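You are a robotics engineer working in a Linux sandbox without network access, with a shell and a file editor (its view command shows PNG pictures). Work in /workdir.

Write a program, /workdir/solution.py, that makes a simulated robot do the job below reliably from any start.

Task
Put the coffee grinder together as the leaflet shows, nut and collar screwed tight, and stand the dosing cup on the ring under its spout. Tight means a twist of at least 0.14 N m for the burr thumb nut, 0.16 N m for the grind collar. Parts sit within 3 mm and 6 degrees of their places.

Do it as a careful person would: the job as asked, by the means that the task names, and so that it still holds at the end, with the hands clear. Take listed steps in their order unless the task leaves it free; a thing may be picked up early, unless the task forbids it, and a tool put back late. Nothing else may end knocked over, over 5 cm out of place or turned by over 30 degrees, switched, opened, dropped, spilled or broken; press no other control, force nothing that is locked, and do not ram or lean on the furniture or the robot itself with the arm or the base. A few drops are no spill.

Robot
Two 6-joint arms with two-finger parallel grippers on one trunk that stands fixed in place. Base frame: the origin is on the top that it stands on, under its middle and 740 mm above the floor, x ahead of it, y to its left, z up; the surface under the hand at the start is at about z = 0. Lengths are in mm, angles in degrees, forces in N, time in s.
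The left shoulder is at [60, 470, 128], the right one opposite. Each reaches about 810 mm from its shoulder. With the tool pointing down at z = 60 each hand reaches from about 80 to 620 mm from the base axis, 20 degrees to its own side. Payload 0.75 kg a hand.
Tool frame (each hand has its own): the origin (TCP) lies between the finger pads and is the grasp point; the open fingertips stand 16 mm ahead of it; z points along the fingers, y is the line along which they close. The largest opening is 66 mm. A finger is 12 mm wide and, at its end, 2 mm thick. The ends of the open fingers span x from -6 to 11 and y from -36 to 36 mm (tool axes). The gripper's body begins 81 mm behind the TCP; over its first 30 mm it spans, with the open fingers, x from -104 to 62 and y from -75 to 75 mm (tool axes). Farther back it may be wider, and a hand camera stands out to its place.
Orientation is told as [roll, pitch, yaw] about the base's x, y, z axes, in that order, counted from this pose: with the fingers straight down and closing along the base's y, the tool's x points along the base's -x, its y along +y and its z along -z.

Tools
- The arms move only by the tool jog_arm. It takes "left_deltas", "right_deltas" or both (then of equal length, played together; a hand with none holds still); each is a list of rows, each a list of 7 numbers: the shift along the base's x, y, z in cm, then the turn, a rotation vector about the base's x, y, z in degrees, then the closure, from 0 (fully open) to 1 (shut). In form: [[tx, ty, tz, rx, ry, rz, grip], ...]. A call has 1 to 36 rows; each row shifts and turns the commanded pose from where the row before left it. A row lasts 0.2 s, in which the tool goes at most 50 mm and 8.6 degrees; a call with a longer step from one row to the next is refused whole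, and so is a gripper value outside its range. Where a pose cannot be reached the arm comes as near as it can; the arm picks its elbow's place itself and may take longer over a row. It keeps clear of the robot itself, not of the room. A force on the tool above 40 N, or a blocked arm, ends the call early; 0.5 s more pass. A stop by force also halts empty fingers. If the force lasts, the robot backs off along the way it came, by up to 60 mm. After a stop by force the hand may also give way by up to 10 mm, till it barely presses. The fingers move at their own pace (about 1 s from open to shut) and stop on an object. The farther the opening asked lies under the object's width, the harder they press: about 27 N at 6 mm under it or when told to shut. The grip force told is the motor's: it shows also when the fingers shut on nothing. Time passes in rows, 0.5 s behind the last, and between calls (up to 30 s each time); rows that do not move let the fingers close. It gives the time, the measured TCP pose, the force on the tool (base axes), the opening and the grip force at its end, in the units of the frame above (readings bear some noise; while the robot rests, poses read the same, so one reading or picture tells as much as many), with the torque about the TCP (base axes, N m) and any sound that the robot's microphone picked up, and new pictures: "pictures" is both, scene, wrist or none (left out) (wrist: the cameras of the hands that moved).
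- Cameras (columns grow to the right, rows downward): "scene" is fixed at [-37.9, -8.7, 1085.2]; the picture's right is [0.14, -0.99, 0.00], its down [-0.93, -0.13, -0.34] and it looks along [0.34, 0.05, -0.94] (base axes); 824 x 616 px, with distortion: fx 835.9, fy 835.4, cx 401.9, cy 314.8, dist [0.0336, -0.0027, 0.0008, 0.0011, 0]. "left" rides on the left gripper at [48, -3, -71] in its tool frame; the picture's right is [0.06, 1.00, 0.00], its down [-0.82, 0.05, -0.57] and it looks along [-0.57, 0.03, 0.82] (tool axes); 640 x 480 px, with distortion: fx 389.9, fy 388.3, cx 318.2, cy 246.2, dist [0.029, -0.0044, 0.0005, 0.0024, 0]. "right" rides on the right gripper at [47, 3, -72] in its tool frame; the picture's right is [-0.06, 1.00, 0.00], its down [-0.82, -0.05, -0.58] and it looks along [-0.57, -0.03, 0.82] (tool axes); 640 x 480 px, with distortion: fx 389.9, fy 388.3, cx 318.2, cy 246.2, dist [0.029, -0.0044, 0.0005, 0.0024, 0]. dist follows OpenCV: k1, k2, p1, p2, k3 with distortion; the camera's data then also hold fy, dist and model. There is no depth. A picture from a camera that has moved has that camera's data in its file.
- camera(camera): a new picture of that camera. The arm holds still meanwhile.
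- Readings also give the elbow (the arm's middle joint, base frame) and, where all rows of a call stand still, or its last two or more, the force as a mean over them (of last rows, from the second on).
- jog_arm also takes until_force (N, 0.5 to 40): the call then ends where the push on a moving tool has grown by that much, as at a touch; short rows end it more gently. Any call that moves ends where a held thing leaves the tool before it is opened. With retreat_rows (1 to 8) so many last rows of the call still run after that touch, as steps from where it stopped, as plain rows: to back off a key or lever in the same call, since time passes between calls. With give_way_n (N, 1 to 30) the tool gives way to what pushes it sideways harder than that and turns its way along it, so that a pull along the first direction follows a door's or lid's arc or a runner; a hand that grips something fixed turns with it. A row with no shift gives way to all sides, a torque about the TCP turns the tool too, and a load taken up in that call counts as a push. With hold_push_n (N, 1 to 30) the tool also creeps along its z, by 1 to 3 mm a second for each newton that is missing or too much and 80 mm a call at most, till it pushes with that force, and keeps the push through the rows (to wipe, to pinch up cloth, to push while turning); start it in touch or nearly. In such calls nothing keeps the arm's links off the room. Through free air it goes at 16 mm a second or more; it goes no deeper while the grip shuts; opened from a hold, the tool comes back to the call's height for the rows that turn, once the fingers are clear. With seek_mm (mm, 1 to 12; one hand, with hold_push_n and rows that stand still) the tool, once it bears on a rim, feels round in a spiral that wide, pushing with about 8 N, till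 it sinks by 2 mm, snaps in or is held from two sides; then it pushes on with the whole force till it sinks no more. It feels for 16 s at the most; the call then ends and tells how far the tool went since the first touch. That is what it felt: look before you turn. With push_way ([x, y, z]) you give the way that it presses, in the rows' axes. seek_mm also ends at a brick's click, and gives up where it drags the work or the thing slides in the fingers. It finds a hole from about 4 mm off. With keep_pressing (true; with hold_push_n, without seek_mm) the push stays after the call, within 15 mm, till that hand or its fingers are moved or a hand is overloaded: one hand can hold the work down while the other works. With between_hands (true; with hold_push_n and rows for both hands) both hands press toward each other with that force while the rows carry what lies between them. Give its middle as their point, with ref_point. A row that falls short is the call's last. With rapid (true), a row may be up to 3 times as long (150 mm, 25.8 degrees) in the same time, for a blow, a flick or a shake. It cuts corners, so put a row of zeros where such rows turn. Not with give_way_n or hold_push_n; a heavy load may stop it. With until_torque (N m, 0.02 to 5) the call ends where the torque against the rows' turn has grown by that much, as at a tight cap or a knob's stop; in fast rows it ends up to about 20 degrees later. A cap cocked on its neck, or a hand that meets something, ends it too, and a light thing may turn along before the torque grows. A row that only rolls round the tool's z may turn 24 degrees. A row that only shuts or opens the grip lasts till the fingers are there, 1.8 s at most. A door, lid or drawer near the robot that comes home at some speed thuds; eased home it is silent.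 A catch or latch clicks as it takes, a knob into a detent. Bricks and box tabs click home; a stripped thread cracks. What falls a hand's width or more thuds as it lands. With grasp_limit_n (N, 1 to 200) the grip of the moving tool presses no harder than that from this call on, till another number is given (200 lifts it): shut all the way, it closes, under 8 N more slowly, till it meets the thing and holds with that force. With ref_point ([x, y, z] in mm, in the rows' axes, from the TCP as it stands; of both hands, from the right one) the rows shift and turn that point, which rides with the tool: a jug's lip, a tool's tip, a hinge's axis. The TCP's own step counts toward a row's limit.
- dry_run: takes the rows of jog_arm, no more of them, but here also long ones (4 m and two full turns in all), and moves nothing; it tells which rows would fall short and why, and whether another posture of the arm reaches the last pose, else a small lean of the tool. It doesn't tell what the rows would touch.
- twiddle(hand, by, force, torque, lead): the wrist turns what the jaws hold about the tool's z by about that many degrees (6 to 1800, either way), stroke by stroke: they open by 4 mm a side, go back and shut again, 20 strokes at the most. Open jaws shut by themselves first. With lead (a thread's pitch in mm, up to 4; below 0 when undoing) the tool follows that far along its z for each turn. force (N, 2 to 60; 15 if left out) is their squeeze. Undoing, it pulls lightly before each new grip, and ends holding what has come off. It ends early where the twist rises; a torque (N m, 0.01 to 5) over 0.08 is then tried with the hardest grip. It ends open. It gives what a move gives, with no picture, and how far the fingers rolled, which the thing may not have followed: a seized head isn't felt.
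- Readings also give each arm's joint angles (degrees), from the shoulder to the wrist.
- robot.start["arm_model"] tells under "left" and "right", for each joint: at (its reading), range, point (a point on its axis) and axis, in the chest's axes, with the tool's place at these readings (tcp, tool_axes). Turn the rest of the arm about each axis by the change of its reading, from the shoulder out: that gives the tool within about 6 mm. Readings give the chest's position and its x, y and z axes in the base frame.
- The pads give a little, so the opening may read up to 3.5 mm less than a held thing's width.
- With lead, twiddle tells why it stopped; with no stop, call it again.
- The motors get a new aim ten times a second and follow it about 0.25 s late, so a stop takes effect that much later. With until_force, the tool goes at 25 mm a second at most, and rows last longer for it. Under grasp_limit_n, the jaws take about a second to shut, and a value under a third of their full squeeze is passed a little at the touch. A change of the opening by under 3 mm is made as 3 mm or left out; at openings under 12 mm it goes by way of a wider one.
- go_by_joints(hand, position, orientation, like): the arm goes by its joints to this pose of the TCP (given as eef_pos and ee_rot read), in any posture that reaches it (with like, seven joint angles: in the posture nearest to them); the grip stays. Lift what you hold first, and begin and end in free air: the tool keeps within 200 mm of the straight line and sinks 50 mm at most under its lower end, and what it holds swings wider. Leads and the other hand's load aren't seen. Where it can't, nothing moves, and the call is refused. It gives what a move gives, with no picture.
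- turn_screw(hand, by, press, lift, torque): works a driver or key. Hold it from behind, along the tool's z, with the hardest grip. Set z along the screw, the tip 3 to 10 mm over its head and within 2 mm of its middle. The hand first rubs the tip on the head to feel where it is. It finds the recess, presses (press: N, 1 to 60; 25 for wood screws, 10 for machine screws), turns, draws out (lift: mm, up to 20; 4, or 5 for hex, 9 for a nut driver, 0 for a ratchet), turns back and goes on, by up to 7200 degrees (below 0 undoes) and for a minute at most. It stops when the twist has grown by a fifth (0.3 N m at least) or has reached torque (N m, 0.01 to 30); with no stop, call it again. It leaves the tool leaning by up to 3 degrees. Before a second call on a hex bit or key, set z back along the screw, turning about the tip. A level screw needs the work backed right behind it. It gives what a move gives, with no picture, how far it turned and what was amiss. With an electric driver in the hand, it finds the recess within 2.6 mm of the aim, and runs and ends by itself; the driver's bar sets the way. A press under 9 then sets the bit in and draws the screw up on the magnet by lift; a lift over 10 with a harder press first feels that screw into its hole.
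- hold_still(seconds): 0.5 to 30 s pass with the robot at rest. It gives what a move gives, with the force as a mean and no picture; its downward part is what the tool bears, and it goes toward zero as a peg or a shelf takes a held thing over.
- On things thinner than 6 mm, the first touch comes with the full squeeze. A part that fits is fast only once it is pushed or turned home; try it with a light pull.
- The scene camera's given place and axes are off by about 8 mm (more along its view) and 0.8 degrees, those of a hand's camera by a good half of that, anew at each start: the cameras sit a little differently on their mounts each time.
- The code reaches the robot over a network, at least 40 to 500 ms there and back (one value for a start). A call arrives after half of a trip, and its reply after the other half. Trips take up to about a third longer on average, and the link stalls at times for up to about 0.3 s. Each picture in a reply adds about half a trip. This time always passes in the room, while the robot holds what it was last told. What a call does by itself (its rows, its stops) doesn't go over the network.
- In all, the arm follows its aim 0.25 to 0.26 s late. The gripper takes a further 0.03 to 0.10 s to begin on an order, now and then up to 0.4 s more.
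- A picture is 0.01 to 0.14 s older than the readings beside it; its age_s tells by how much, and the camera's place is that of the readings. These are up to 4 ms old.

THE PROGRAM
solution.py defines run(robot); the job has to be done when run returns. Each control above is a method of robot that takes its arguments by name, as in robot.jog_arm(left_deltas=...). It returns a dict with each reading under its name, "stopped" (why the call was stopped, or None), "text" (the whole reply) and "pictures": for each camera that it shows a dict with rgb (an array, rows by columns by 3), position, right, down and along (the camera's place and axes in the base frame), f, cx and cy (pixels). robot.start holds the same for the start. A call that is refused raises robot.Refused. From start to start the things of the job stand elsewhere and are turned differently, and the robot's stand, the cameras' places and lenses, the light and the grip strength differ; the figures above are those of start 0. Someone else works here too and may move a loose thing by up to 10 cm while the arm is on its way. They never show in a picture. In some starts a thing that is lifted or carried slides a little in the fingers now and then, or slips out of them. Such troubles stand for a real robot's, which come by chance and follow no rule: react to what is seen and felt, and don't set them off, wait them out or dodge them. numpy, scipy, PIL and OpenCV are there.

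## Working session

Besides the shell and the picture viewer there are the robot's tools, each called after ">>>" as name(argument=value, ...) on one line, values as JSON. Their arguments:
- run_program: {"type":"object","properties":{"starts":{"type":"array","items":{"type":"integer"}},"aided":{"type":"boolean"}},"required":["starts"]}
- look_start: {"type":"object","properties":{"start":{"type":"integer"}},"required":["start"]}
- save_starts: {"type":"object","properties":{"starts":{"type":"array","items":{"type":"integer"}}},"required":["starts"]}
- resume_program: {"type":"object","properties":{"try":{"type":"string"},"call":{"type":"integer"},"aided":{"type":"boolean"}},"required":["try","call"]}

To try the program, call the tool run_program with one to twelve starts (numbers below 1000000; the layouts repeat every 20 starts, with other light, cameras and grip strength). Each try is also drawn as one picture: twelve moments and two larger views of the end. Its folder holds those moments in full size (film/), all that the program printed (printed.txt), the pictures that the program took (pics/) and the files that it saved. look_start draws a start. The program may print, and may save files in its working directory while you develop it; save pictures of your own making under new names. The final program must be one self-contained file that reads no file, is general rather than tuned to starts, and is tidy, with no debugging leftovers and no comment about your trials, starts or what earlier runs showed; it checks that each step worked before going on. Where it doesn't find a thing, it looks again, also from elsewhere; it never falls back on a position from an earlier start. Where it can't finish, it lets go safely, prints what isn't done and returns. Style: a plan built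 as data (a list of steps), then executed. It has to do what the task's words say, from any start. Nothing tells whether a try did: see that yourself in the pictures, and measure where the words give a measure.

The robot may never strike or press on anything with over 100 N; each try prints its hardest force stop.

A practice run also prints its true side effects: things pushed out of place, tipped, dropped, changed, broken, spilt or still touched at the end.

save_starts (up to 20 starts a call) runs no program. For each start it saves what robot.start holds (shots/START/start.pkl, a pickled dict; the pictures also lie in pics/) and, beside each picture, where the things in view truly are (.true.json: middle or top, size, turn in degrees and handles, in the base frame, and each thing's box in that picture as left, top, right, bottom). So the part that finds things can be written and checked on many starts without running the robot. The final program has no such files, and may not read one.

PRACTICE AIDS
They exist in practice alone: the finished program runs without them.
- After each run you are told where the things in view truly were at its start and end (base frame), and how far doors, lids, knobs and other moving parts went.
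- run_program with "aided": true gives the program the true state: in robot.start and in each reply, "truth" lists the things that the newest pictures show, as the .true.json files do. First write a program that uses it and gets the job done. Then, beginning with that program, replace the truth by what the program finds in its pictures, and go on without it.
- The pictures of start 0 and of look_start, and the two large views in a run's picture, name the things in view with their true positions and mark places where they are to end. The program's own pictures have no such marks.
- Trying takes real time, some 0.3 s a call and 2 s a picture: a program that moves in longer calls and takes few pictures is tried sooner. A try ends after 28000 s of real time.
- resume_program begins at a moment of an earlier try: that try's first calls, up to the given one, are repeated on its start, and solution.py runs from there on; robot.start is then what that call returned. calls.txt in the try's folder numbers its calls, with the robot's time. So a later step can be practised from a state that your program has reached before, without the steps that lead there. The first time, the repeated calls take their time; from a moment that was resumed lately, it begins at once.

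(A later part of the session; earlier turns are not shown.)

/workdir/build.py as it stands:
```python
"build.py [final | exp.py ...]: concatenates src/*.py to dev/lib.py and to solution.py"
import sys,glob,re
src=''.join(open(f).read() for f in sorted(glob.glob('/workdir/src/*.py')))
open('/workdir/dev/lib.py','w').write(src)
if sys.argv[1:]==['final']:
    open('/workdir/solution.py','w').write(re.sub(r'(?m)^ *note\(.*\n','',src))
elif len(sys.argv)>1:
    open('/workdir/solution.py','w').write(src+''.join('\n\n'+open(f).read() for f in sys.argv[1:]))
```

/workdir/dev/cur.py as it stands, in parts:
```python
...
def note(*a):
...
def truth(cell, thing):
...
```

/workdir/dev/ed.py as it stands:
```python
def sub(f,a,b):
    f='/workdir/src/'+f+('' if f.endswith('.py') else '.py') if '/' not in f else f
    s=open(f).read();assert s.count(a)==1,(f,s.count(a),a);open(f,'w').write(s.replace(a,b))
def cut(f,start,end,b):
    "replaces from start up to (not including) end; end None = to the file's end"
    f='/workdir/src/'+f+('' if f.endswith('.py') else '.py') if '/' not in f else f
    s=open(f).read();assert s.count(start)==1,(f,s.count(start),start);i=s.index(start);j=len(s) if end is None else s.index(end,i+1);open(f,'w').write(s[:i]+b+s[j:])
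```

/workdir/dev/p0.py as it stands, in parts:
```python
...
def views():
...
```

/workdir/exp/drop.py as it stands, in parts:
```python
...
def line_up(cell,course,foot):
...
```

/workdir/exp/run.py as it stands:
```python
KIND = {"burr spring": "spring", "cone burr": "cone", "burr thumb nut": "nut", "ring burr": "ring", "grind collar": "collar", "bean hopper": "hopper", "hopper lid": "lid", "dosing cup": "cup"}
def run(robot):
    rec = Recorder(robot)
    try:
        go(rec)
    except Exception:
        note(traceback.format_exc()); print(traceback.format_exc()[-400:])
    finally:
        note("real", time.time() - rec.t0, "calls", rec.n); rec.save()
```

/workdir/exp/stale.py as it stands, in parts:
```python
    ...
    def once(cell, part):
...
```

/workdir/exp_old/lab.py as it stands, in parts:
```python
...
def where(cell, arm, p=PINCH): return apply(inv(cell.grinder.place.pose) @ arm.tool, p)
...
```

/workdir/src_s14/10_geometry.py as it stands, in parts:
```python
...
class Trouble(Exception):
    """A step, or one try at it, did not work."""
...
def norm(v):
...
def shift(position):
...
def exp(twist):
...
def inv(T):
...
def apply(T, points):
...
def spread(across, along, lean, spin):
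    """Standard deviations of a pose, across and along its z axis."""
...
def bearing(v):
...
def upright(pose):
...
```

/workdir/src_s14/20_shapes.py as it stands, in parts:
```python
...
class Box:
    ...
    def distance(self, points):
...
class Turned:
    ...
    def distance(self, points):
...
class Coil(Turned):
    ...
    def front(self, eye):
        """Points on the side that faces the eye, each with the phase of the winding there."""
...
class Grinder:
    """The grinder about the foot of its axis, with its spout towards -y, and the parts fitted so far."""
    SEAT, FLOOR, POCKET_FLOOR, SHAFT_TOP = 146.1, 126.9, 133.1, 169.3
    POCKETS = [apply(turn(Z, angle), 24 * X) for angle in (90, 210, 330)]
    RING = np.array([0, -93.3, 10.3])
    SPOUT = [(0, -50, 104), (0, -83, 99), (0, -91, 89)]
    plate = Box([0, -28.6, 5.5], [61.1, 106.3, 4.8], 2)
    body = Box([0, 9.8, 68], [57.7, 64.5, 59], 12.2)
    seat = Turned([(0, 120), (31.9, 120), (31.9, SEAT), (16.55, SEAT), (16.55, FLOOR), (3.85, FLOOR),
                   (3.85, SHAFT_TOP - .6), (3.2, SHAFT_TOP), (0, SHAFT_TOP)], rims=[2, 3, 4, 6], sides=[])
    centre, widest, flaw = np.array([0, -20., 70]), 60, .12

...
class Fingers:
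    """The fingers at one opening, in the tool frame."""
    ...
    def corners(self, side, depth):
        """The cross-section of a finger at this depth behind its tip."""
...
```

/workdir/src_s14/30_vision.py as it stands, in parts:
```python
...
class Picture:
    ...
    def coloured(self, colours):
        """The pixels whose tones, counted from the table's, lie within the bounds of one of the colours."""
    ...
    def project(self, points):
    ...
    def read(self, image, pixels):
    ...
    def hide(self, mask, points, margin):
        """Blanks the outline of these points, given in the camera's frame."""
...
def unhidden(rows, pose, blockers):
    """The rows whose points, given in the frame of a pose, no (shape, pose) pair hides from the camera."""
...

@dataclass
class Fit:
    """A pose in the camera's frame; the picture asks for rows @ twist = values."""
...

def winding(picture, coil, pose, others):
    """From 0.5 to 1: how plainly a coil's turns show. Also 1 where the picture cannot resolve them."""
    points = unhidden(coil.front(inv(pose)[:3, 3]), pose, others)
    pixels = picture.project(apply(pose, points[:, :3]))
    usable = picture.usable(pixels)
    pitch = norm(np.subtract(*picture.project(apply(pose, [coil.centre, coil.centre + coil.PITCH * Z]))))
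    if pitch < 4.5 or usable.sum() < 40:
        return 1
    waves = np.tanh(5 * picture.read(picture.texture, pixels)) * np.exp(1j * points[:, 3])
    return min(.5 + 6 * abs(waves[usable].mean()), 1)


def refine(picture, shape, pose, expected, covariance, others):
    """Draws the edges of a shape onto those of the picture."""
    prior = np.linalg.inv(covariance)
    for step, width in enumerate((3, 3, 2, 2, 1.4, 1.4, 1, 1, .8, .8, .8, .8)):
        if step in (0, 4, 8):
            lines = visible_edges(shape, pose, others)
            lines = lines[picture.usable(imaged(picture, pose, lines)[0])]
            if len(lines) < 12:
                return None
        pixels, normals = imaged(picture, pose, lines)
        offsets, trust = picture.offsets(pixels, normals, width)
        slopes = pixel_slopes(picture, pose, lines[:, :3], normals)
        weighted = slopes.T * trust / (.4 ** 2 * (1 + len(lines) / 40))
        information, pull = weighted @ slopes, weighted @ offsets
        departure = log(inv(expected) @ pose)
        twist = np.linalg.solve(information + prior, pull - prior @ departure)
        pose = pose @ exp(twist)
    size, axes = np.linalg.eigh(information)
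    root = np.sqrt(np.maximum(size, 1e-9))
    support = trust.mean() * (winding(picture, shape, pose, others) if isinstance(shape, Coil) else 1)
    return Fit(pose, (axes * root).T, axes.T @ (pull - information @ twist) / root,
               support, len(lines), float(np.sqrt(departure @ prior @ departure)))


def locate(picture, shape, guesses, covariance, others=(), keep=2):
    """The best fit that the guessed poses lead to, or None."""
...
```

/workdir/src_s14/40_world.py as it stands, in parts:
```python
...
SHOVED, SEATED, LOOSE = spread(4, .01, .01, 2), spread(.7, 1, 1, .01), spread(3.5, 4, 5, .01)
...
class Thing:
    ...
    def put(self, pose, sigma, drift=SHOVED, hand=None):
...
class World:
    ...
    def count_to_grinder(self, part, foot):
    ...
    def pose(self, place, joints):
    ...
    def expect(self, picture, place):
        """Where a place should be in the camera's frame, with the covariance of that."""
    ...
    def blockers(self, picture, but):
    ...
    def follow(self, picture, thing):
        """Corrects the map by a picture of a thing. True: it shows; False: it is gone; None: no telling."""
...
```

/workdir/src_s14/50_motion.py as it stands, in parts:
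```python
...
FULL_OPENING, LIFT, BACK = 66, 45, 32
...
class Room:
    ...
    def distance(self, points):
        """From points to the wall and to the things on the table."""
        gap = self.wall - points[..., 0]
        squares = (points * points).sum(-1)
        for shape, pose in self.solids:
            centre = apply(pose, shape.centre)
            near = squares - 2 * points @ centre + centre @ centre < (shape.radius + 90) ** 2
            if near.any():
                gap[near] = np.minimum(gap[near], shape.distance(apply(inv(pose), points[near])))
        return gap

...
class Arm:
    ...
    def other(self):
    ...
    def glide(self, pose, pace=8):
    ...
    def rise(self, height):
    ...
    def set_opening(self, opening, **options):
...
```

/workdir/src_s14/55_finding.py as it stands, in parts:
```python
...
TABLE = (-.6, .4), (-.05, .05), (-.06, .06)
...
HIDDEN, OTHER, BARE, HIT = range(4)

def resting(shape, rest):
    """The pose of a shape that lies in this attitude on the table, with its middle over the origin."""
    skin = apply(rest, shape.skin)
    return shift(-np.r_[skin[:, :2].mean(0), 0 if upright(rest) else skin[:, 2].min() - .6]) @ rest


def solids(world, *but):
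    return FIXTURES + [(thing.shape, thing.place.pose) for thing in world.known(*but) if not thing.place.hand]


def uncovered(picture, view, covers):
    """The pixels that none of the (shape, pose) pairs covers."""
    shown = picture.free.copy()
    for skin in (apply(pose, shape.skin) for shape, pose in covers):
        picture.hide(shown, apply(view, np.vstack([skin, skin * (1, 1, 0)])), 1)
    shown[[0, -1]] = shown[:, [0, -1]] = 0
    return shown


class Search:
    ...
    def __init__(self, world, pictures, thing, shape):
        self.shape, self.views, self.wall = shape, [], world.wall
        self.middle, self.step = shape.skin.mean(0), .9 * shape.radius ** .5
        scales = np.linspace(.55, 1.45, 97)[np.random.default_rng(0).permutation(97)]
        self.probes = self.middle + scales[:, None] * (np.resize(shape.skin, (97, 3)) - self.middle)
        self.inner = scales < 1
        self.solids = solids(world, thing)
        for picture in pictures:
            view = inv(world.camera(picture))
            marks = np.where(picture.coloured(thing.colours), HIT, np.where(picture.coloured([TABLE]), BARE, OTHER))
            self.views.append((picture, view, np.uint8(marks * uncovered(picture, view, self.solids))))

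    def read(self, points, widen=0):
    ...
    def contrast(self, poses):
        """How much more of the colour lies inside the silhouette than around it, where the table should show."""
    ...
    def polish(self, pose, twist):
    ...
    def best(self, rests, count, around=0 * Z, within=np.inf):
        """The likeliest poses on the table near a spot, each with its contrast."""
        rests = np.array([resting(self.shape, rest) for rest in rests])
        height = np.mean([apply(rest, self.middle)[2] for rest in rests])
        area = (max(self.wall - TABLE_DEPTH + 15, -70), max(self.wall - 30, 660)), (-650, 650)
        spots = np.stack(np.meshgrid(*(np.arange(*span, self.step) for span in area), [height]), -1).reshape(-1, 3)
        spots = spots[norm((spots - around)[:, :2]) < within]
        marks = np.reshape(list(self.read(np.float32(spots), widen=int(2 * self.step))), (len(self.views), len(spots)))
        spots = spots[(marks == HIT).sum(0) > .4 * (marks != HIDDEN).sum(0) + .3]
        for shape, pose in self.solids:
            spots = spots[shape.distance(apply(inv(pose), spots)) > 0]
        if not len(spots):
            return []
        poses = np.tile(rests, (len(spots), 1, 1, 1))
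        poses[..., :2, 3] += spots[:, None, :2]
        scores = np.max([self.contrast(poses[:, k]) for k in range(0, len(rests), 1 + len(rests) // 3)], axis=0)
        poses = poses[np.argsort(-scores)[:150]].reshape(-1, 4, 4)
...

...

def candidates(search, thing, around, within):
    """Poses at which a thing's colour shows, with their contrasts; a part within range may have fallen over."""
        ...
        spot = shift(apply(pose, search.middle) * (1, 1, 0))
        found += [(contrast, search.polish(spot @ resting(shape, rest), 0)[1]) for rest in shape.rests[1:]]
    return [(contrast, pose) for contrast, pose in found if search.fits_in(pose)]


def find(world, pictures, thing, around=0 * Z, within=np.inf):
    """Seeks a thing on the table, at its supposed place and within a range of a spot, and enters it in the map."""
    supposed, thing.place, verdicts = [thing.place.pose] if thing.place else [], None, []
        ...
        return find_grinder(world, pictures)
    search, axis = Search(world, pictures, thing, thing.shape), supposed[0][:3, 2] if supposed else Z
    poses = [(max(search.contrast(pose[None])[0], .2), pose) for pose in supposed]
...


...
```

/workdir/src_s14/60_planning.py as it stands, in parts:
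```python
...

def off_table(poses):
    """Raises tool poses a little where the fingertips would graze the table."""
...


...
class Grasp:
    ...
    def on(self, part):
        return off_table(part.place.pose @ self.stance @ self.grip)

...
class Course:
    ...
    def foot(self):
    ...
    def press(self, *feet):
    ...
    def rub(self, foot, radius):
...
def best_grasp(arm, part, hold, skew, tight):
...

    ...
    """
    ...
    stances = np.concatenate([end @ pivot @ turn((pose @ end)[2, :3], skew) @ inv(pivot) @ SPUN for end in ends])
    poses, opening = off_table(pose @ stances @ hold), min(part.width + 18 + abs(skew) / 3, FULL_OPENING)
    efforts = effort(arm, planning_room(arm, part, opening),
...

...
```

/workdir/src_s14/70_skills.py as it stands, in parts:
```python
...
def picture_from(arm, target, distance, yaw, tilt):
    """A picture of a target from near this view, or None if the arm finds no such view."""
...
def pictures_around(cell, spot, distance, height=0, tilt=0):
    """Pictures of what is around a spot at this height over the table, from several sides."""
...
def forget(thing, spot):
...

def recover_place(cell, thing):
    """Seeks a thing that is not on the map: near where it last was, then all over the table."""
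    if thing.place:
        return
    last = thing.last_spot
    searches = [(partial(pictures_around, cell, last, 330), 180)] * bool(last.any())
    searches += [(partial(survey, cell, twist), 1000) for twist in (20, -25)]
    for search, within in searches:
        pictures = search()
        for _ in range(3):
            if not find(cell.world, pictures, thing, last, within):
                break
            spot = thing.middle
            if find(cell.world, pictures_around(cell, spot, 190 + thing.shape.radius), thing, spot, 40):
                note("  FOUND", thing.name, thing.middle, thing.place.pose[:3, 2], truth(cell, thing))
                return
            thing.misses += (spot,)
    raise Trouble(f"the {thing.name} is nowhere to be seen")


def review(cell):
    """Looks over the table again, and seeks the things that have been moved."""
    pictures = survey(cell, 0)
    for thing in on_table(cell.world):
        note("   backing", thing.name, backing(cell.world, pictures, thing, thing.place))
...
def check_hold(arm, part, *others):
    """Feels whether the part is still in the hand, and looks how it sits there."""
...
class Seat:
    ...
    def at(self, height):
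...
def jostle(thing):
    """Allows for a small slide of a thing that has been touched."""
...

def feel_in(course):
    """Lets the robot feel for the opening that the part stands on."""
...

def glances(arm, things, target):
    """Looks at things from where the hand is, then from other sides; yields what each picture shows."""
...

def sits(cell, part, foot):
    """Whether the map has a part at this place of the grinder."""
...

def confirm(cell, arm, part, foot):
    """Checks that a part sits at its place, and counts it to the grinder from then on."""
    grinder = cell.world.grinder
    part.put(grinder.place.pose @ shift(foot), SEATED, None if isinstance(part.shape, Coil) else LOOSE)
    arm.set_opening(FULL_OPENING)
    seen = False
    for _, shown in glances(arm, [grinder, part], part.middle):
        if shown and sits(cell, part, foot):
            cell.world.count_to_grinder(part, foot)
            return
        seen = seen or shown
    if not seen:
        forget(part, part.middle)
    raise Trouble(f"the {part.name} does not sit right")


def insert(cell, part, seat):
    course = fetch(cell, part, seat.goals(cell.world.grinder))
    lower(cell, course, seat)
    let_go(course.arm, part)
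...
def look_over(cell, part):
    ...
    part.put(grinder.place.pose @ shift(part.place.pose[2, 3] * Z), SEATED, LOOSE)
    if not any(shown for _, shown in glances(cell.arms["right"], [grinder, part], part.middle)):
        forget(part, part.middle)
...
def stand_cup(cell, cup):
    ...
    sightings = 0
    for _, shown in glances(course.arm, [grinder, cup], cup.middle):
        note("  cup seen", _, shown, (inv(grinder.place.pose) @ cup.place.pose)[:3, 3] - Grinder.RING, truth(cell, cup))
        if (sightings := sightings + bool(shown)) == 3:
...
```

View /workdir/pics/a.png

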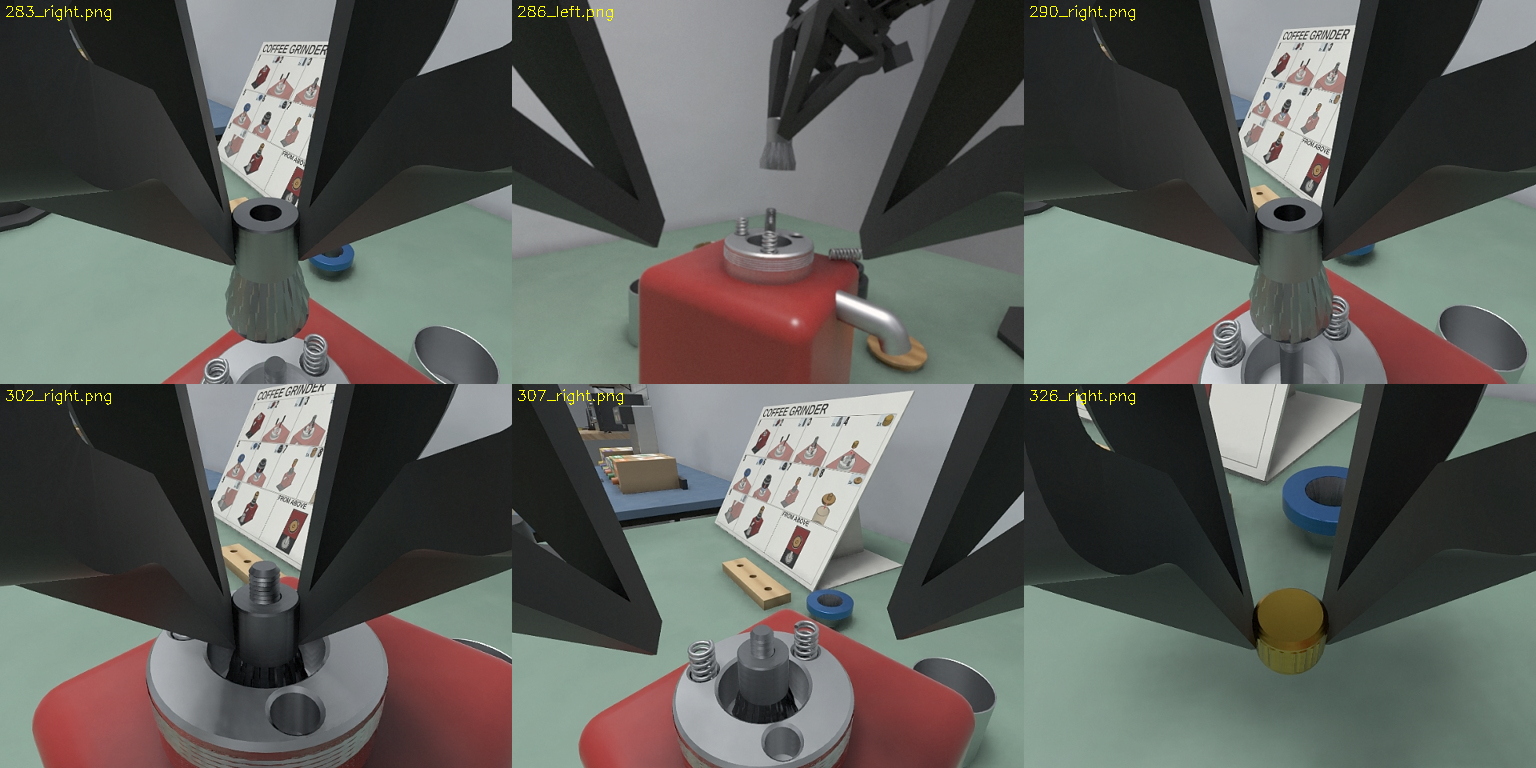

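```bash
cd /workdir && cat > /tmp/e.py <<'E'
import sys;sys.path.insert(0,'/workdir/dev')
from ed import *
# A: strict pocket check
cut('30_vision','def winding(','def refine(','''def winding(picture, coil, pose, others):
    """How plainly a coil's turns show; None where the picture cannot resolve them."""
    points = unhidden(coil.front(inv(pose)[:3, 3]), pose, others)
    pixels = picture.project(apply(pose, points[:, :3]))
    usable = picture.usable(pixels)
    pitch = norm(np.subtract(*picture.project(apply(pose, [coil.centre, coil.centre + coil.PITCH * Z]))))
    waves = np.tanh(5 * picture.read(picture.texture, pixels)) * np.exp(1j * points[:, 3])
    return abs(waves[usable].mean()) if pitch >= 4.5 and usable.sum() >= 40 else None


''')
sub('30_vision','''    support = trust.mean() * (winding(picture, shape, pose, others) if isinstance(shape, Coil) else 1)
''','''    turns = winding(picture, shape, pose, others) if isinstance(shape, Coil) else None
    support = trust.mean() * (1 if turns is None else min(.5 + 6 * turns, 1))
''')
sub('55_finding','def candidates(','''def coil_evidence(world, picture, spring):
    """Above zero if a spring's outline and turns show just where it should be; an empty pocket has edges too."""
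    others = world.blockers(picture, spring)
    seen = world.expect(picture, spring.place)[0]
    fit = locate(picture, spring.shape, [seen], np.diag(spread(.5, .5, 2, .01) ** 2), others)
    turns = fit and winding(picture, spring.shape, fit.pose, others)
    note("   coil", fit and fit.support, turns)
    return fit.support + turns - .72 if turns else 0


def candidates(''')
cut('70_skills','def glances(','def sits(','''def glances(arm, part):
    """Looks at a part on the grinder from where the hand is, then from other sides.

    Yields each picture, and whether the part shows in it.
    """
    world, target = arm.cell.world, part.middle
    for each, turned in [(arm, 0), *product((arm, arm.other), (45, -45))]:
        if turned:
            each.other.rest()
            each.set_opening(FULL_OPENING)
            picture = picture_from(each, target, 170, bearing(target - each.rig.shoulder) + turned, 25)
        else:
            picture = arm.cell.picture(arm)
        if picture:
            world.follow(picture, world.grinder)
            yield picture, world.follow(picture, part)


''')
cut('70_skills','def confirm(','def insert(','''def confirm(cell, arm, part, foot):
    """Checks that a part sits at its place, and counts it to the grinder from then on."""
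    world, spring = cell.world, isinstance(part.shape, Coil)
    part.put(world.grinder.place.pose @ shift(foot), SEATED, None if spring else LOOSE)
    arm.set_opening(FULL_OPENING)
    seen, evidence = False, 0
    for picture, shown in glances(arm, part):
        evidence += coil_evidence(world, picture, part) if spring else 1
        if shown and evidence > 0:
            seen = True
            if sits(cell, part, foot):
                world.count_to_grinder(part, foot)
                return
    if not seen:
        forget(part, part.middle)
    raise Trouble(f"the {part.name} does not sit right")


''')
sub('70_skills','glances(cell.arms["right"], [grinder, part], part.middle)','glances(cell.arms["right"], part)')
sub('70_skills','glances(course.arm, [grinder, cup], cup.middle)','glances(course.arm, cup)')
sub('70_skills','note("  cup seen", _, shown,','note("  cup seen", shown,')
# B: set on anew
cut('70_skills','def feel_in(','def glances(','''def enter(cell, course, seat):
    """Presses a part's foot into the opening of its seat. If it slides off on the rim, it is set on anew."""
    beside = 0 * Z
    for _ in range(4):
        course.glide(seat.at(seat.rim + 2.5) - beside / 5, .45, 1)
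        course.press(seat.at(seat.rim - 4.5) - beside / 5)
        beside = (course.foot - seat.foot) * (1, 1, 0)
        if course.foot[2] < seat.rim - 2 or norm(beside) < 1.8:
            return
        note("  BESIDE", beside)
        course.arm.rise(7)
        check_hold(course.arm, course.part, cell.world.grinder)


def lower(cell, course, seat):
    """Works a part down into its seat. Where it stalls it is rubbed about; from half way it may drop in."""
    arm, part, depth, stalls = course.arm, course.part, seat.foot[2], 0
    deep_enough = depth + np.clip((seat.rim - depth) / 3, 2.5, 5)
    line_up(cell, course, seat.at(seat.mouth + 7))
    enter(cell, course, seat)
    while (height := course.foot[2]) > (deep_enough if stalls else depth + 1) and stalls < 5:
        target = max(height - 7, depth - 3)
        if stalls:
            course.rub(seat.at(target - stalls), .7 * stalls)
        else:
            course.press(seat.at(target))
        if course.foot[2] > max((height + target) / 2, depth + 1):
            stalls += 1
            check_hold(arm, part)
    check_hold(arm, part)
    jostle(cell.world.grinder)
    note("  lowered", course.foot, stalls, truth(cell, part))
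    if course.foot[2] > max(deep_enough, (seat.rim + depth) / 2):
        arm.snags.append(arm.q)
        arm.rise(course.way[0][2] - course.foot[2])
        raise Trouble(f"the {part.name} does not go in")


''')
# C: parts that lie on the grinder
sub('20_shapes','''    POCKETS = [''','''    LEDGES = 127, 10.3
    POCKETS = [''')
cut('55_finding','def resting(','def solids(','''def resting(shape, rest, level=0):
    """The pose of a shape that lies in this attitude on a top at this level, with its middle over the origin."""
    skin = apply(rest, shape.skin)
    return shift(level * Z - np.r_[skin[:, :2].mean(0), 0 if upright(rest) else skin[:, 2].min() - .6]) @ rest


''')
cut('55_finding','def uncovered(','        self.middle, self.step','''def uncovered(picture, view, covers, level=0):
    """The pixels in which none of the (shape, pose) pairs covers a top at this level."""
    shown = picture.free.copy()
    for skin in (apply(pose, shape.skin) for shape, pose in covers):
        skin = skin[skin[:, 2] > level + 3] if level else skin
        picture.hide(shown, apply(view, np.vstack([skin, skin * (1, 1, 0) + level * Z])), 1)
    shown[[0, -1]] = shown[:, [0, -1]] = 0
    return shown


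class Search:
    """Looks for the silhouette of a shape in a thing's colour, in several pictures at once.

    It looks on the table, or on the grinder's ledge at a higher level.
    """

    def __init__(self, world, pictures, thing, shape, level=0):
        self.shape, self.views, self.wall, self.level = shape, [], world.wall, level
''')
sub('55_finding','''            marks = np.where(picture.coloured(thing.colours), HIT, np.where(picture.coloured([TABLE]), BARE, OTHER))
            self.views.append((picture, view, np.uint8(marks * uncovered(picture, view, self.solids))))
''','''            ground = BARE if level else np.where(picture.coloured([TABLE]), BARE, OTHER)
            marks = np.where(picture.coloured(thing.colours), HIT, ground)
            self.views.append((picture, view, np.uint8(marks * uncovered(picture, view, self.solids, level))))
''')
sub('55_finding','''        """The likeliest poses on the table near a spot, each with its contrast."""
        rests = np.array([resting(self.shape, rest) for rest in rests])''','''        """The likeliest poses near a spot, each with its contrast."""
        rests = np.array([resting(self.shape, rest, self.level) for rest in rests])''')
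sub('55_finding','''        for shape, pose in self.solids:
            spots = spots[shape.distance(apply(inv(pose), spots)) > 0]
''','''        gaps = np.min([shape.distance(apply(inv(pose), spots)) for shape, pose in self.solids], axis=0)
        spots = spots[(gaps > 0) & (gaps < (height - self.level + 3 if self.level else np.inf))]
''')
sub('55_finding','''search.polish(spot @ resting(shape, rest), 0)[1]) for rest in shape.rests[1:]]''','''search.polish(spot @ resting(shape, rest, search.level), 0)[1])
                  for rest in shape.rests[1:]]''')
sub('55_finding','''def find(world, pictures, thing, around=0 * Z, within=np.inf):
    """Seeks a thing on the table, at its supposed''','''def find(world, pictures, thing, around=0 * Z, within=np.inf, level=0):
    """Seeks a thing at one level, at its supposed''')
sub('55_finding','Search(world, pictures, thing, thing.shape), supposed','Search(world, pictures, thing, thing.shape, level), supposed')
cut('70_skills','def recover_place(','def review(','''def recover_place(cell, thing):
    """Seeks a thing that is not on the map: near where it last was, all over the table, then on the grinder."""
    if thing.place:
        return
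    last, grinder = thing.last_spot, cell.world.grinder
    searches = [(partial(pictures_around, cell, last, 330), 180, 0)] * bool(last.any())
    searches += [(partial(survey, cell, twist), 1000, 0) for twist in (20, -25)]
    if grinder.place and thing.left_by:
        searches += [(partial(pictures_around, cell, grinder.middle, 240, level), 180, level)
                     for level in Grinder.LEDGES]
    for search, within, level in searches:
        pictures = search()
        for _ in range(3):
            if not find(cell.world, pictures, thing, last, within, level):
                break
            spot = thing.middle
            if find(cell.world, pictures_around(cell, spot, 190 + thing.shape.radius, level), thing, spot, 40, level):
                note("  FOUND", thing.name, thing.middle, thing.place.pose[:3, 2], truth(cell, thing))
                return
            thing.misses += (spot,)
    raise Trouble(f"the {thing.name} is nowhere to be seen")


''')
sub('70_skills','if grinder.place and thing.left_by:','if grinder.place and last[2] > Grinder.FLOOR:')
cut('60_planning','def off_table(','@dataclass\nclass Goal','''def off_floor(poses, part):
    """Raises tool poses a little where the fingertips would graze the top on which a part lies."""
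    tips = np.vstack([Fingers(20).corners(side, 0) for side in (1, -1)])
    floor = apply(part.place.pose, part.shape.skin)[:, 2].min()
    lowest = (poses[..., 2, :3] @ tips.T).min(-1) + poses[..., 2, 3] - floor * (floor > 5)
    return poses + np.multiply.outer(np.clip(1.3 - lowest, 0, 2.2), shift(Z) - np.eye(4))


''')
sub('60_planning','off_table(part.place.pose @ self.stance @ self.grip)','off_floor(part.place.pose @ self.stance @ self.grip, part)')
sub('60_planning','off_table(pose @ stances @ hold)','off_floor(pose @ stances @ hold, part)')
E
python3 /tmp/e.py && python3 build.py && grep -n "off_table\|feel_in\|def view\|view(" src/*.py exp/*.py | cut -c1-140; cat exp/drop.py exp/topple.py | head -60
```

```text
src/60_planning.py:227:def viewpoint(arm, target, distance, yaw, tilt):
src/70_skills.py:54:def view(arm, things, target, distance, yaw, tilt):
src/70_skills.py:105:def review(cell):
src/70_skills.py:124:            shown += view(arm, [grinder], target, distance, bearing(target - arm.rig.shoulder) + turned, tilt)
src/70_skills.py:161:        review(cell)
src/70_skills.py:342:    shown += view(arm.other, [grinder, part], target, 220, heading + to_closing_line / 2, 35)[:1]
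# test harness: lets each part go once on its way to the grinder
DROPPED=set();DICE=np.random.default_rng(int(time.time()))
_line_up=line_up
def line_up(cell,course,foot):
    arm,part=course.arm,course.part
    if part.name not in DROPPED:
        DROPPED.add(part.name);arm.other.rest();arm.withdraw();arm.anchor()
        path=arm.room().route(arm.q,arm.joints(course.tool(course.way[0])));rows,after=arm.rows(path,45)
        k=int(DICE.uniform(.1,1)*len(rows));rows=rows[:k+2]
        for r in rows[k:]:r[6]=max(0,1-(part.width+5)/66)
        for i in range(0,len(rows),36):cell.call('jog_arm',left_deltas=rows[i:i+36]) if arm.hand=='left' else cell.call('jog_arm',right_deltas=rows[i:i+36])
        arm.aim=after[len(rows)-1];arm.closure=rows[-1][6];arm.play([arm.aim]*8);arm.set_opening(0)
        cell.call('camera',camera='scene');T=[(t['centre'],t['tilt']) for t in cell.reply.get('truth') or [] if KIND.get(t['name'])==KD(part)]
        note('DROP',part.name,k,len(after),apply(arm.tool,PINCH),T)
        raise Trouble('dropped')
    _line_up(cell,course,foot)
def go(rec):
    execute(Cell(rec))
# test harness: each part is let go once, tipped over, just after its first lift
DROPPED=set();_pick=pick
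def pick(cell,part,grasp):
    _pick(cell,part,grasp);arm=grasp.arm
    if part.name in DROPPED:return
    DROPPED.add(part.name);dice=np.random.default_rng(int(abs(arm.q[0])*1e4));room=arm.room();low=apply(arm.tool@part.place.pose,part.shape.centre)
    for ang in [*dice.permutation([-65,65]),*dice.permutation([-50,50]),*dice.permutation([-35,35]),0]:
        pose=shift(-15*Z)@shift(low)@turn(arm.tool[:3,1],ang)@shift(-low)@arm.tool
        try:path=arm.line(pose)
        except Trouble:continue
        if comfort(np.array(path)).min()>0 and room.clearance(path).min()>6:break
    arm.move(path,20);arm.set_opening(part.width+8);arm.play([arm.aim]*6);arm.withdraw();arm.set_opening(part.width-6)
    cell.call('camera',camera='scene');T=[(t['centre'],t['tilt']) for t in cell.reply.get('truth') or [] if KIND.get(t['name'])==KD(part) and norm(np.array(t['centre'][:2])-low[:2])<150]
    note('DROP',part.name,ang,low,T);keep(cell,'d'+part.name.replace(' ',''))
    raise Trouble('dropped')
def go(rec):
    cell=Cell(rec)
    for number,step in enumerate(PLAN):
        trouble=perform(cell,step)
        if trouble:
            print("Not done",step.task,trouble)
            if step.part and 'spring' in step.part:clear_hands(cell);continue
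            break
    else:print("done")
    clear_hands(cell)
```

```bash
cd /workdir; ls; ls src exp; wc -l src/*.py; cat dv.sh mk.sh; cat exp/relid.py
```

```text
build.py
dev
dv.sh
ev.sh
ev2.sh
exp
exp_old
lf.sh
lg.sh
log.txt
mk.sh
pics
runs
shots
solution.py
src
src_s10
src_s11
src_s12
src_s13
src_s14
src_s3
src_s4
src_s5
src_s6
src_s7
src_s8
src_s9
start0
exp:
all.py
body.py
crowd.py
cup.py
drop.py
e1.py
e21.py
g1.py
lab.py
rec.py
relid.py
run.py
skew.py
stale.py
tight.py
topple.py

src:
10_geometry.py
20_shapes.py
30_vision.py
40_world.py
50_motion.py
55_finding.py
60_planning.py
70_skills.py
80_plan.py
   174 src/10_geometry.py
   238 src/20_shapes.py
   274 src/30_vision.py
   244 src/40_world.py
   361 src/50_motion.py
   228 src/55_finding.py
   237 src/60_planning.py
   670 src/70_skills.py
    80 src/80_plan.py
  2506 total
#!/bin/sh
# dv.sh N [exp]: dev build as dev/curN.py, solution.py = stub
cd /workdir; ./mk.sh ${2:-all} && cp dev/cur.py dev/cur$1.py && printf 'import sys\nsys.path.insert(0, "/workdir/dev")\nfrom cur%s import run\n' $1 > solution.py
#!/bin/sh
# mk.sh eN : dev build; solution.py becomes a stub that imports dev/cur.py (so state can be pickled)
cd /workdir; python3 build.py exp/rec.py exp/run.py exp/lab.py exp/$1.py && mv solution.py dev/cur.py && (cd /tmp; python3 -B -c "import sys;sys.path.insert(0,'/workdir/dev');import cur")
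printf 'import sys\nsys.path.insert(0, "/workdir/dev")\nfrom cur import run\n' > solution.py
# test harness: resumed at the end of a run; rebuilds the map and does the last step
def go(rec):
    cell=Cell(rec);W=cell.world
    for arm in cell.arms.values():
        if arm.opening<60:
            arm.closure=1.;arm.set_opening(66);arm.glide(arm.tool@shift(-45*Z));arm.glide(shift(-40*X+60*Z)@arm.tool)
    for st in PLAN[2:11]:
        d=st.details[0];W.count_to_grinder(W.things[st.part],d.foot if st.skill is insert else d.end*Z)
    cup=W.things.pop('cup');perform(cell,PLAN[0]);print(perform(cell,PLAN[1]))
    W.things['cup']=cup.put(W.grinder.place.pose@shift(Grinder.RING),SEATED);W.fitted['lid'].put(W.grinder.place.pose@shift(LID_SEAT.foot),SEATED)
    print('trouble:',perform(cell,PLAN[-1]));clear_hands(cell)
```

```bash
cd /workdir; cp dev/final_f.py solution.py; cat src/55_finding.py src/80_plan.py; cat exp/rec.py exp/run.py exp/all.py
```

```text
# ---------------------------------------------------------------- finding things

TABLE_DEPTH = 850
TABLE = (-.6, .4), (-.05, .05), (-.06, .06)
TABLE_IN_ANY_LIGHT = (-1.2, .8), (-.06, .1), (-.07, .07)
HIDDEN, OTHER, BARE, HIT = range(4)


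def resting(shape, rest, level=0):
    """The pose of a shape that lies in this attitude on a top at this level, with its middle over the origin."""
    skin = apply(rest, shape.skin)
    return shift(level * Z - np.r_[skin[:, :2].mean(0), 0 if upright(rest) else skin[:, 2].min() - .6]) @ rest


def solids(world, *but):
    return FIXTURES + [(thing.shape, thing.place.pose) for thing in world.known(*but) if not thing.place.hand]


def uncovered(picture, view, covers, level=0):
    """The pixels in which none of the (shape, pose) pairs covers a top at this level."""
    shown = picture.free.copy()
    for skin in (apply(pose, shape.skin) for shape, pose in covers):
        skin = skin[skin[:, 2] > level + 3] if level else skin
        picture.hide(shown, apply(view, np.vstack([skin, skin * (1, 1, 0) + level * Z])), 1)
    shown[[0, -1]] = shown[:, [0, -1]] = 0
    return shown


class Search:
    """Looks for the silhouette of a shape in a thing's colour, in several pictures at once.

    It looks on the table, or on the grinder's ledge at a higher level.
    """

    def __init__(self, world, pictures, thing, shape, level=0):
        self.shape, self.views, self.wall, self.level = shape, [], world.wall, level
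        self.middle, self.step = shape.skin.mean(0), .9 * shape.radius ** .5
        scales = np.linspace(.55, 1.45, 97)[np.random.default_rng(0).permutation(97)]
        self.probes = self.middle + scales[:, None] * (np.resize(shape.skin, (97, 3)) - self.middle)
        self.inner = scales < 1
        self.solids = solids(world, thing)
        for picture in pictures:
            view = inv(world.camera(picture))
            ground = BARE if level else np.where(picture.coloured([TABLE]), BARE, OTHER)
            marks = np.where(picture.coloured(thing.colours), HIT, ground)
            self.views.append((picture, view, np.uint8(marks * uncovered(picture, view, self.solids, level))))

    def read(self, points, widen=0):
        """What each picture shows at the points."""
        for picture, view, marks in self.views:
            seen = apply(view, points)
            marks = cv2.dilate(marks, np.ones((widen, widen))) * (marks > 0) if widen else marks
            yield picture.read(marks, picture.project(seen)) * (seen[..., 2] > 60)

    def contrast(self, poses):
        """How much more of the colour lies inside the silhouette than around it, where the table should show."""
        points = np.float32(self.probes @ poses[:, :3, :3].swapaxes(1, 2) + poses[:, None, :3, 3])
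        worth = np.where(self.inner[:, None], (0, 0, 0, 1), (0, -.4, 0, -1))
        total, seen = np.zeros((2,) + points.shape[:2])
        for marks in self.read(points):
            total, seen = total + worth[range(len(worth)), marks], seen + (marks != HIDDEN)
        return sum(total[:, part].sum(1) / (seen[:, part].sum(1) + 40) for part in (self.inner, ~self.inner))

    def polish(self, pose, twist):
        for share in (.6, .6, .3, .3, .15):
            pivot = shift(apply(pose, self.middle))
            poses = np.array([pivot @ shift(self.step * (x * X + y * Y)) @ turn(Z, yaw * twist) @ inv(pivot) @ pose
                              for x, y, yaw in product((0, -share, share), repeat=3)])
            scores = self.contrast(poses)
            pose = poses[scores.argmax()]
        return scores.max(), pose

    def best(self, rests, count, around=0 * Z, within=np.inf):
        """The likeliest poses near a spot, each with its contrast."""
        rests = np.array([resting(self.shape, rest, self.level) for rest in rests])
        height = np.mean([apply(rest, self.middle)[2] for rest in rests])
        area = (max(self.wall - TABLE_DEPTH + 15, -70), max(self.wall - 30, 660)), (-650, 650)
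        spots = np.stack(np.meshgrid(*(np.arange(*span, self.step) for span in area), [height]), -1).reshape(-1, 3)
        spots = spots[norm((spots - around)[:, :2]) < within]
        marks = np.reshape(list(self.read(np.float32(spots), widen=int(2 * self.step))), (len(self.views), len(spots)))
        spots = spots[(marks == HIT).sum(0) > .4 * (marks != HIDDEN).sum(0) + .3]
        gaps = np.min([shape.distance(apply(inv(pose), spots)) for shape, pose in self.solids], axis=0)
        spots = spots[(gaps > 0) & (gaps < (height - self.level + 3 if self.level else np.inf))]
        if not len(spots):
            return []
        poses = np.tile(rests, (len(spots), 1, 1, 1))
        poses[..., :2, 3] += spots[:, None, :2]
        scores = np.max([self.contrast(poses[:, k]) for k in range(0, len(rests), 1 + len(rests) // 3)], axis=0)
        poses = poses[np.argsort(-scores)[:150]].reshape(-1, 4, 4)
        scores, found = self.contrast(poses), []
        while len(found) < count and scores.max() > .05:
            pose = poses[scores.argmax()]
            found.append(self.polish(pose, 12))
            scores[norm(((poses - pose) @ np.r_[self.middle, 1])[:, :2]) < 1.5 * self.shape.radius] = 0
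        return sorted(found, key=lambda entry: -entry[0])

    def fits_in(self, pose):
        skin = apply(pose, self.shape.skin)
        return all(shape.distance(apply(inv(where), skin)).min() > -4 for shape, where in self.solids)


def showing(world, pictures, thing, place):
    """The pictures in which enough of a thing would show, those with the most first."""
    counts = []
    for picture in pictures:
        seen = world.predict(picture.hand, picture.joints, place)[0]
        pixels = picture.project(apply(seen, thing.shape.skin))
        counts.append(picture.usable(pixels).mean() * (apply(seen, thing.shape.centre)[2] > 60))
    return [pictures[i] for i in np.argsort(counts)[::-1] if counts[i] > .3]


def sight_in_all(world, pictures, thing):
    for picture in showing(world, pictures, thing, thing.place):
        if world.sight(picture, thing, least=.6) and thing.name == "grinder":
            world.adjust()
    world.adjust()


def find_grinder(world, pictures):
    grinder, body = world.grinder, Grinder.body
    for _, pose in Search(world, pictures, grinder, body).best(body.rests[:6], 1):
        poses = [shift(apply(pose, body.centre) * (1, 1, 0)) @ turn(Z, yaw) @ shift(-body.centre * (1, 1, 0))
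                 for yaw in range(0, 360, 10)]
        places = [Place(grinder.shape, pose, spread(20, .2, .2, 8)) for pose in poses]
        for picture in showing(world, pictures, grinder, places[0]):
            guesses = [world.expect(picture, place)[0] for place in places]
            fit = locate(picture, grinder.shape, guesses, world.expect(picture, places[0])[1], keep=10)
            if fit and fit.support > .68 and fit.count > 150:
                pose = world.camera(picture) @ fit.pose
                grinder.put(shift(pose[:3, 3] * (1, 1, 0)) @ turn(Z, bearing(pose[:3, 0])), spread(40, .2, .2, 10))
                world.record(picture, grinder.place, fit)
                world.adjust(3)
                sight_in_all(world, [other for other in pictures if other is not picture], grinder)
                return True
    return False


def find_wall(world, pictures):
    """The wall stands where the table ends."""
    depths = np.arange(560, 900, 5)
    spots = np.stack(np.meshgrid(np.arange(-400, 401, 20), depths, [0]), -1)[:, :, 0, [1, 0, 2]]
    marks = np.array(list(Search(world, pictures, world.grinder, Grinder.body).read(spots)))
    lead = np.cumsum((marks == BARE).sum((0, 2)) - (marks == OTHER).sum((0, 2)))
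    world.wall = depths[lead.argmax()]


def at_rest(thing, pose):
    """A place on a level top, which leaves a thing free only to shift along it and turn on it."""
    if not thing.width:
        return Place(thing.shape, pose, np.array([8, 8, 4, 1 * DEG, 1 * DEG, 3 * DEG]))
    if upright(pose):
        return Place(thing.shape, pose, spread(4, .2, .2, .01))
    up = abs(pose[2, :3])
    sigma = np.r_[.1 + 4 * np.sqrt(1.0001 - up ** 2), (.3 + 8 * up[:2]) * DEG, 1e-4]
    return Place(thing.shape, pose, sigma, sigma)


def backing(world, pictures, thing, place):
    """How well the edges in the pictures bear out a place."""
    fits = [fit for picture in showing(world, pictures, thing, place)[:5] if (fit := world.fit(picture, thing, place))]
    return sum(fit.support * fit.count for fit in fits) / (sum(fit.count for fit in fits) + 20)


def coil_evidence(world, picture, spring):
    """Above zero if a spring's outline and turns show just where it should be; an empty pocket has edges too."""
    others = world.blockers(picture, spring)
    seen = world.expect(picture, spring.place)[0]
    fit = locate(picture, spring.shape, [seen], np.diag(spread(.5, .5, 2, .01) ** 2), others)
    turns = fit and winding(picture, spring.shape, fit.pose, others)
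    note("   coil", fit and fit.support, turns)
    return fit.support + turns - .72 if turns else 0


def candidates(search, thing, around, within):
    """Poses at which a thing's colour shows, with their contrasts; a part within range may have fallen over."""
    shape = thing.shape
    if not thing.width:
        return search.best(shape.rests, 5, around, within)
    found = search.best(shape.rests[:1], 5, around, within)
    for contrast, pose in search.best(shape.rests[1:], 3, around, within) if np.isfinite(within) else ():
        spot = shift(apply(pose, search.middle) * (1, 1, 0))
        found += [(contrast, search.polish(spot @ resting(shape, rest, search.level), 0)[1])
                  for rest in shape.rests[1:]]
    return [(contrast, pose) for contrast, pose in found if search.fits_in(pose)]


def find(world, pictures, thing, around=0 * Z, within=np.inf, level=0):
    """Seeks a thing at one level, at its supposed place and within a range of a spot, and enters it in the map."""
    supposed, thing.place, verdicts = [thing.place.pose] if thing.place else [], None, []
    if thing.name == "grinder":
        return find_grinder(world, pictures)
    search, axis = Search(world, pictures, thing, thing.shape, level), supposed[0][:3, 2] if supposed else Z
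    poses = [(max(search.contrast(pose[None])[0], .2), pose) for pose in supposed]
    for contrast, pose in poses + candidates(search, thing, around, within):
        place = at_rest(thing, pose)
        merit = backing(world, pictures, thing, place) + contrast / 2
        misses = sum(norm(apply(pose, thing.shape.centre) - spot) < 12 for spot in thing.misses)
        if merit > .68 + .03 * misses ** 2 or not thing.width and contrast > .25:
            note("    ", thing.name, contrast, pose[:3, 3], pose[:3, 2], merit, misses)
            verdicts.append((merit - .1 * misses + .03 * pose[:3, 2] @ axis, place))
    if verdicts:
        thing.place = max(verdicts, key=itemgetter(0))[1]
        sight_in_all(world, pictures, thing)
    return bool(verdicts)


def on_table(world):
    """The small things that are loose on the table."""
    return [thing for thing in world.known() if not thing.place.hand and thing.middle[2] < 60]


def neighbours(world, part, within):
    others = sorted(on_table(world), key=lambda thing: norm(thing.middle - part.middle))
    return [other for other in others if other is not part and norm(other.middle - part.middle) < within]


def disturbed(world, picture, part):
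    """Whether a picture shows that a part's neighbour is gone, or something where the table should be bare."""
    fits = [world.fit(picture, other) for other in neighbours(world, part, 220)]
    around = np.vstack([circle(part.middle, radius, 36)[:, :3] for radius in (85, 170)])
    around = np.clip(around, (world.wall - TABLE_DEPTH + 60, -560, 0), (world.wall - 40, 560, 0))
    view, far = inv(world.camera(picture)), np.ones_like(picture.free)
    picture.hide(far, apply(view, around), 0)
    strange = uncovered(picture, view, solids(world)) > far | picture.coloured([TABLE_IN_ANY_LIGHT])
    return (any(fit and fit.support < .25 and fit.count > 40 for fit in fits)
            or cv2.erode(np.uint8(strange), np.ones((12, 12))).any())


# ---------------------------------------------------------------- the plan

@dataclass
class Step:
    task: str
    skill: object
    part: str = None
    details: tuple = ()


def pocket(index):
    return Seat(Grinder.POCKETS[index] + Grinder.POCKET_FLOOR * Z, Grinder.SEAT, Grinder.SEAT)


NUT_THREAD = Thread(Seat(168.3 * Z, Grinder.SHAFT_TOP, Grinder.SHAFT_TOP), end=161, pitch=1.25,
                    split=2, rise=.075, steps=9, grips=3)
COLLAR_THREAD = Thread(Seat(141.5 * Z, Grinder.SEAT, 176), end=137, pitch=1.5, split=3, rise=.19, steps=3, grips=2)
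LID_SEAT = Seat(237.4 * Z, 244.5, 244.5)

PLAN = [
    Step("calibrate the cameras", wake),
    Step("find the grinder and its parts", take_stock),
    Step("put the first spring into its pocket", insert, "spring 1", (pocket(0),)),
    Step("put the second spring into its pocket", insert, "spring 2", (pocket(1),)),
    Step("put the third spring into its pocket", insert, "spring 3", (pocket(2),)),
    Step("slide the cone burr onto the shaft", insert, "cone burr",
         (Seat(Grinder.FLOOR * Z, Grinder.SHAFT_TOP, Grinder.SHAFT_TOP),)),
    Step("screw the thumb nut tight on the shaft", screw_on, "thumb nut", (NUT_THREAD,)),
    Step("set the ring burr on the springs", insert, "ring burr", (Seat(139 * Z, Grinder.SEAT, 176),)),
    Step("screw the collar tight over the ring burr", screw_on, "collar", (COLLAR_THREAD,)),
    Step("put the hopper into the collar", insert, "hopper", (Seat(176.6 * Z, 188.5, 188.5),)),
    Step("put the lid on the hopper", insert, "lid", (LID_SEAT,)),
    Step("stand the cup on the ring under the spout", stand_cup, "cup"),
    Step("see that the lid is still on the hopper", keep_lid_on, "lid", (LID_SEAT,)),
]


def perform(cell, step, tries=9):
    """Carries out a step, with new tries after mishaps; returns the last trouble, or None."""
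    part = [cell.world.single_out(step.part)] if step.part else []
    for attempt in range(tries):
        try:
            note("==", step.task, "t", cell.reply["t"])
            regain(cell)
            for arm in cell.arms.values():
                if arm.load and (arm.load not in part or attempt % 3 == 2):
                    set_down(arm, arm.load)
            if part:
                recover_place(cell, cell.world.grinder)
            step.skill(cell, *part, *step.details)
            return None
        except MISHAPS as trouble:
            note("TROUBLE", trouble, "" if isinstance(trouble, Trouble) else traceback.format_exc())
            last = trouble
    return last


def clear_hands(cell):
    """Sets down whatever is still held, and takes both arms to rest."""
    regain(cell)
    for arm in cell.arms.values():
        with suppress(*MISHAPS):
            if arm.load:
                set_down(arm, arm.load)
        with suppress(*MISHAPS):
            arm.rest()


def run(robot):
    cell = Cell(robot)
    for number, step in enumerate(PLAN):
        trouble = perform(cell, step)
        if trouble:
            print(f"Not done, as {trouble}: " + "; ".join(step.task for step in PLAN[number:]))
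            break
    else:
        print("The grinder is assembled and the cup stands under its spout.")
    clear_hands(cell)
import os
os.environ["OMP_NUM_THREADS"] = "1"
import sys, pickle, time, traceback, os
np.set_printoptions(precision=2, suppress=True, linewidth=200)
cv2.setNumThreads(1)
LOG = open("log.txt", "w")
def note(*a):
    print(*[round(float(x), 2) if isinstance(x, (float, np.floating)) else x for x in a], file=LOG, flush=True)
class Recorder:
    def __init__(s, robot):
        s.robot, s.start, s.Refused, s.t0, s.n, s.file = robot, robot.start, robot.Refused, time.time(), 0, open("log.pkl", "wb")
        pickle.dump(s.start, s.file)
    def __getattr__(s, name):
        def f(**kw):
            t = time.time(); r = getattr(s.robot, name)(**kw); s.n += 1
            q = dict(r); q["pictures"] = {k: dict(v, rgb=None) for k, v in (r.get("pictures") or {}).items()}
            pickle.dump(dict(n=s.n, name=name, kw=kw, r=q, real=time.time() - t), s.file); s.file.flush()
            return r
        return f
    def save(s): s.file.close()
KIND = {"burr spring": "spring", "cone burr": "cone", "burr thumb nut": "nut", "ring burr": "ring", "grind collar": "collar", "bean hopper": "hopper", "hopper lid": "lid", "dosing cup": "cup"}
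KIND = {"burr spring": "spring", "cone burr": "cone", "burr thumb nut": "nut", "ring burr": "ring", "grind collar": "collar", "bean hopper": "hopper", "hopper lid": "lid", "dosing cup": "cup"}
def run(robot):
    rec = Recorder(robot)
    try:
        go(rec)
    except Exception:
        note(traceback.format_exc()); print(traceback.format_exc()[-400:])
    finally:
        note("real", time.time() - rec.t0, "calls", rec.n); rec.save()
def go(rec):
    execute(Cell(rec))
```

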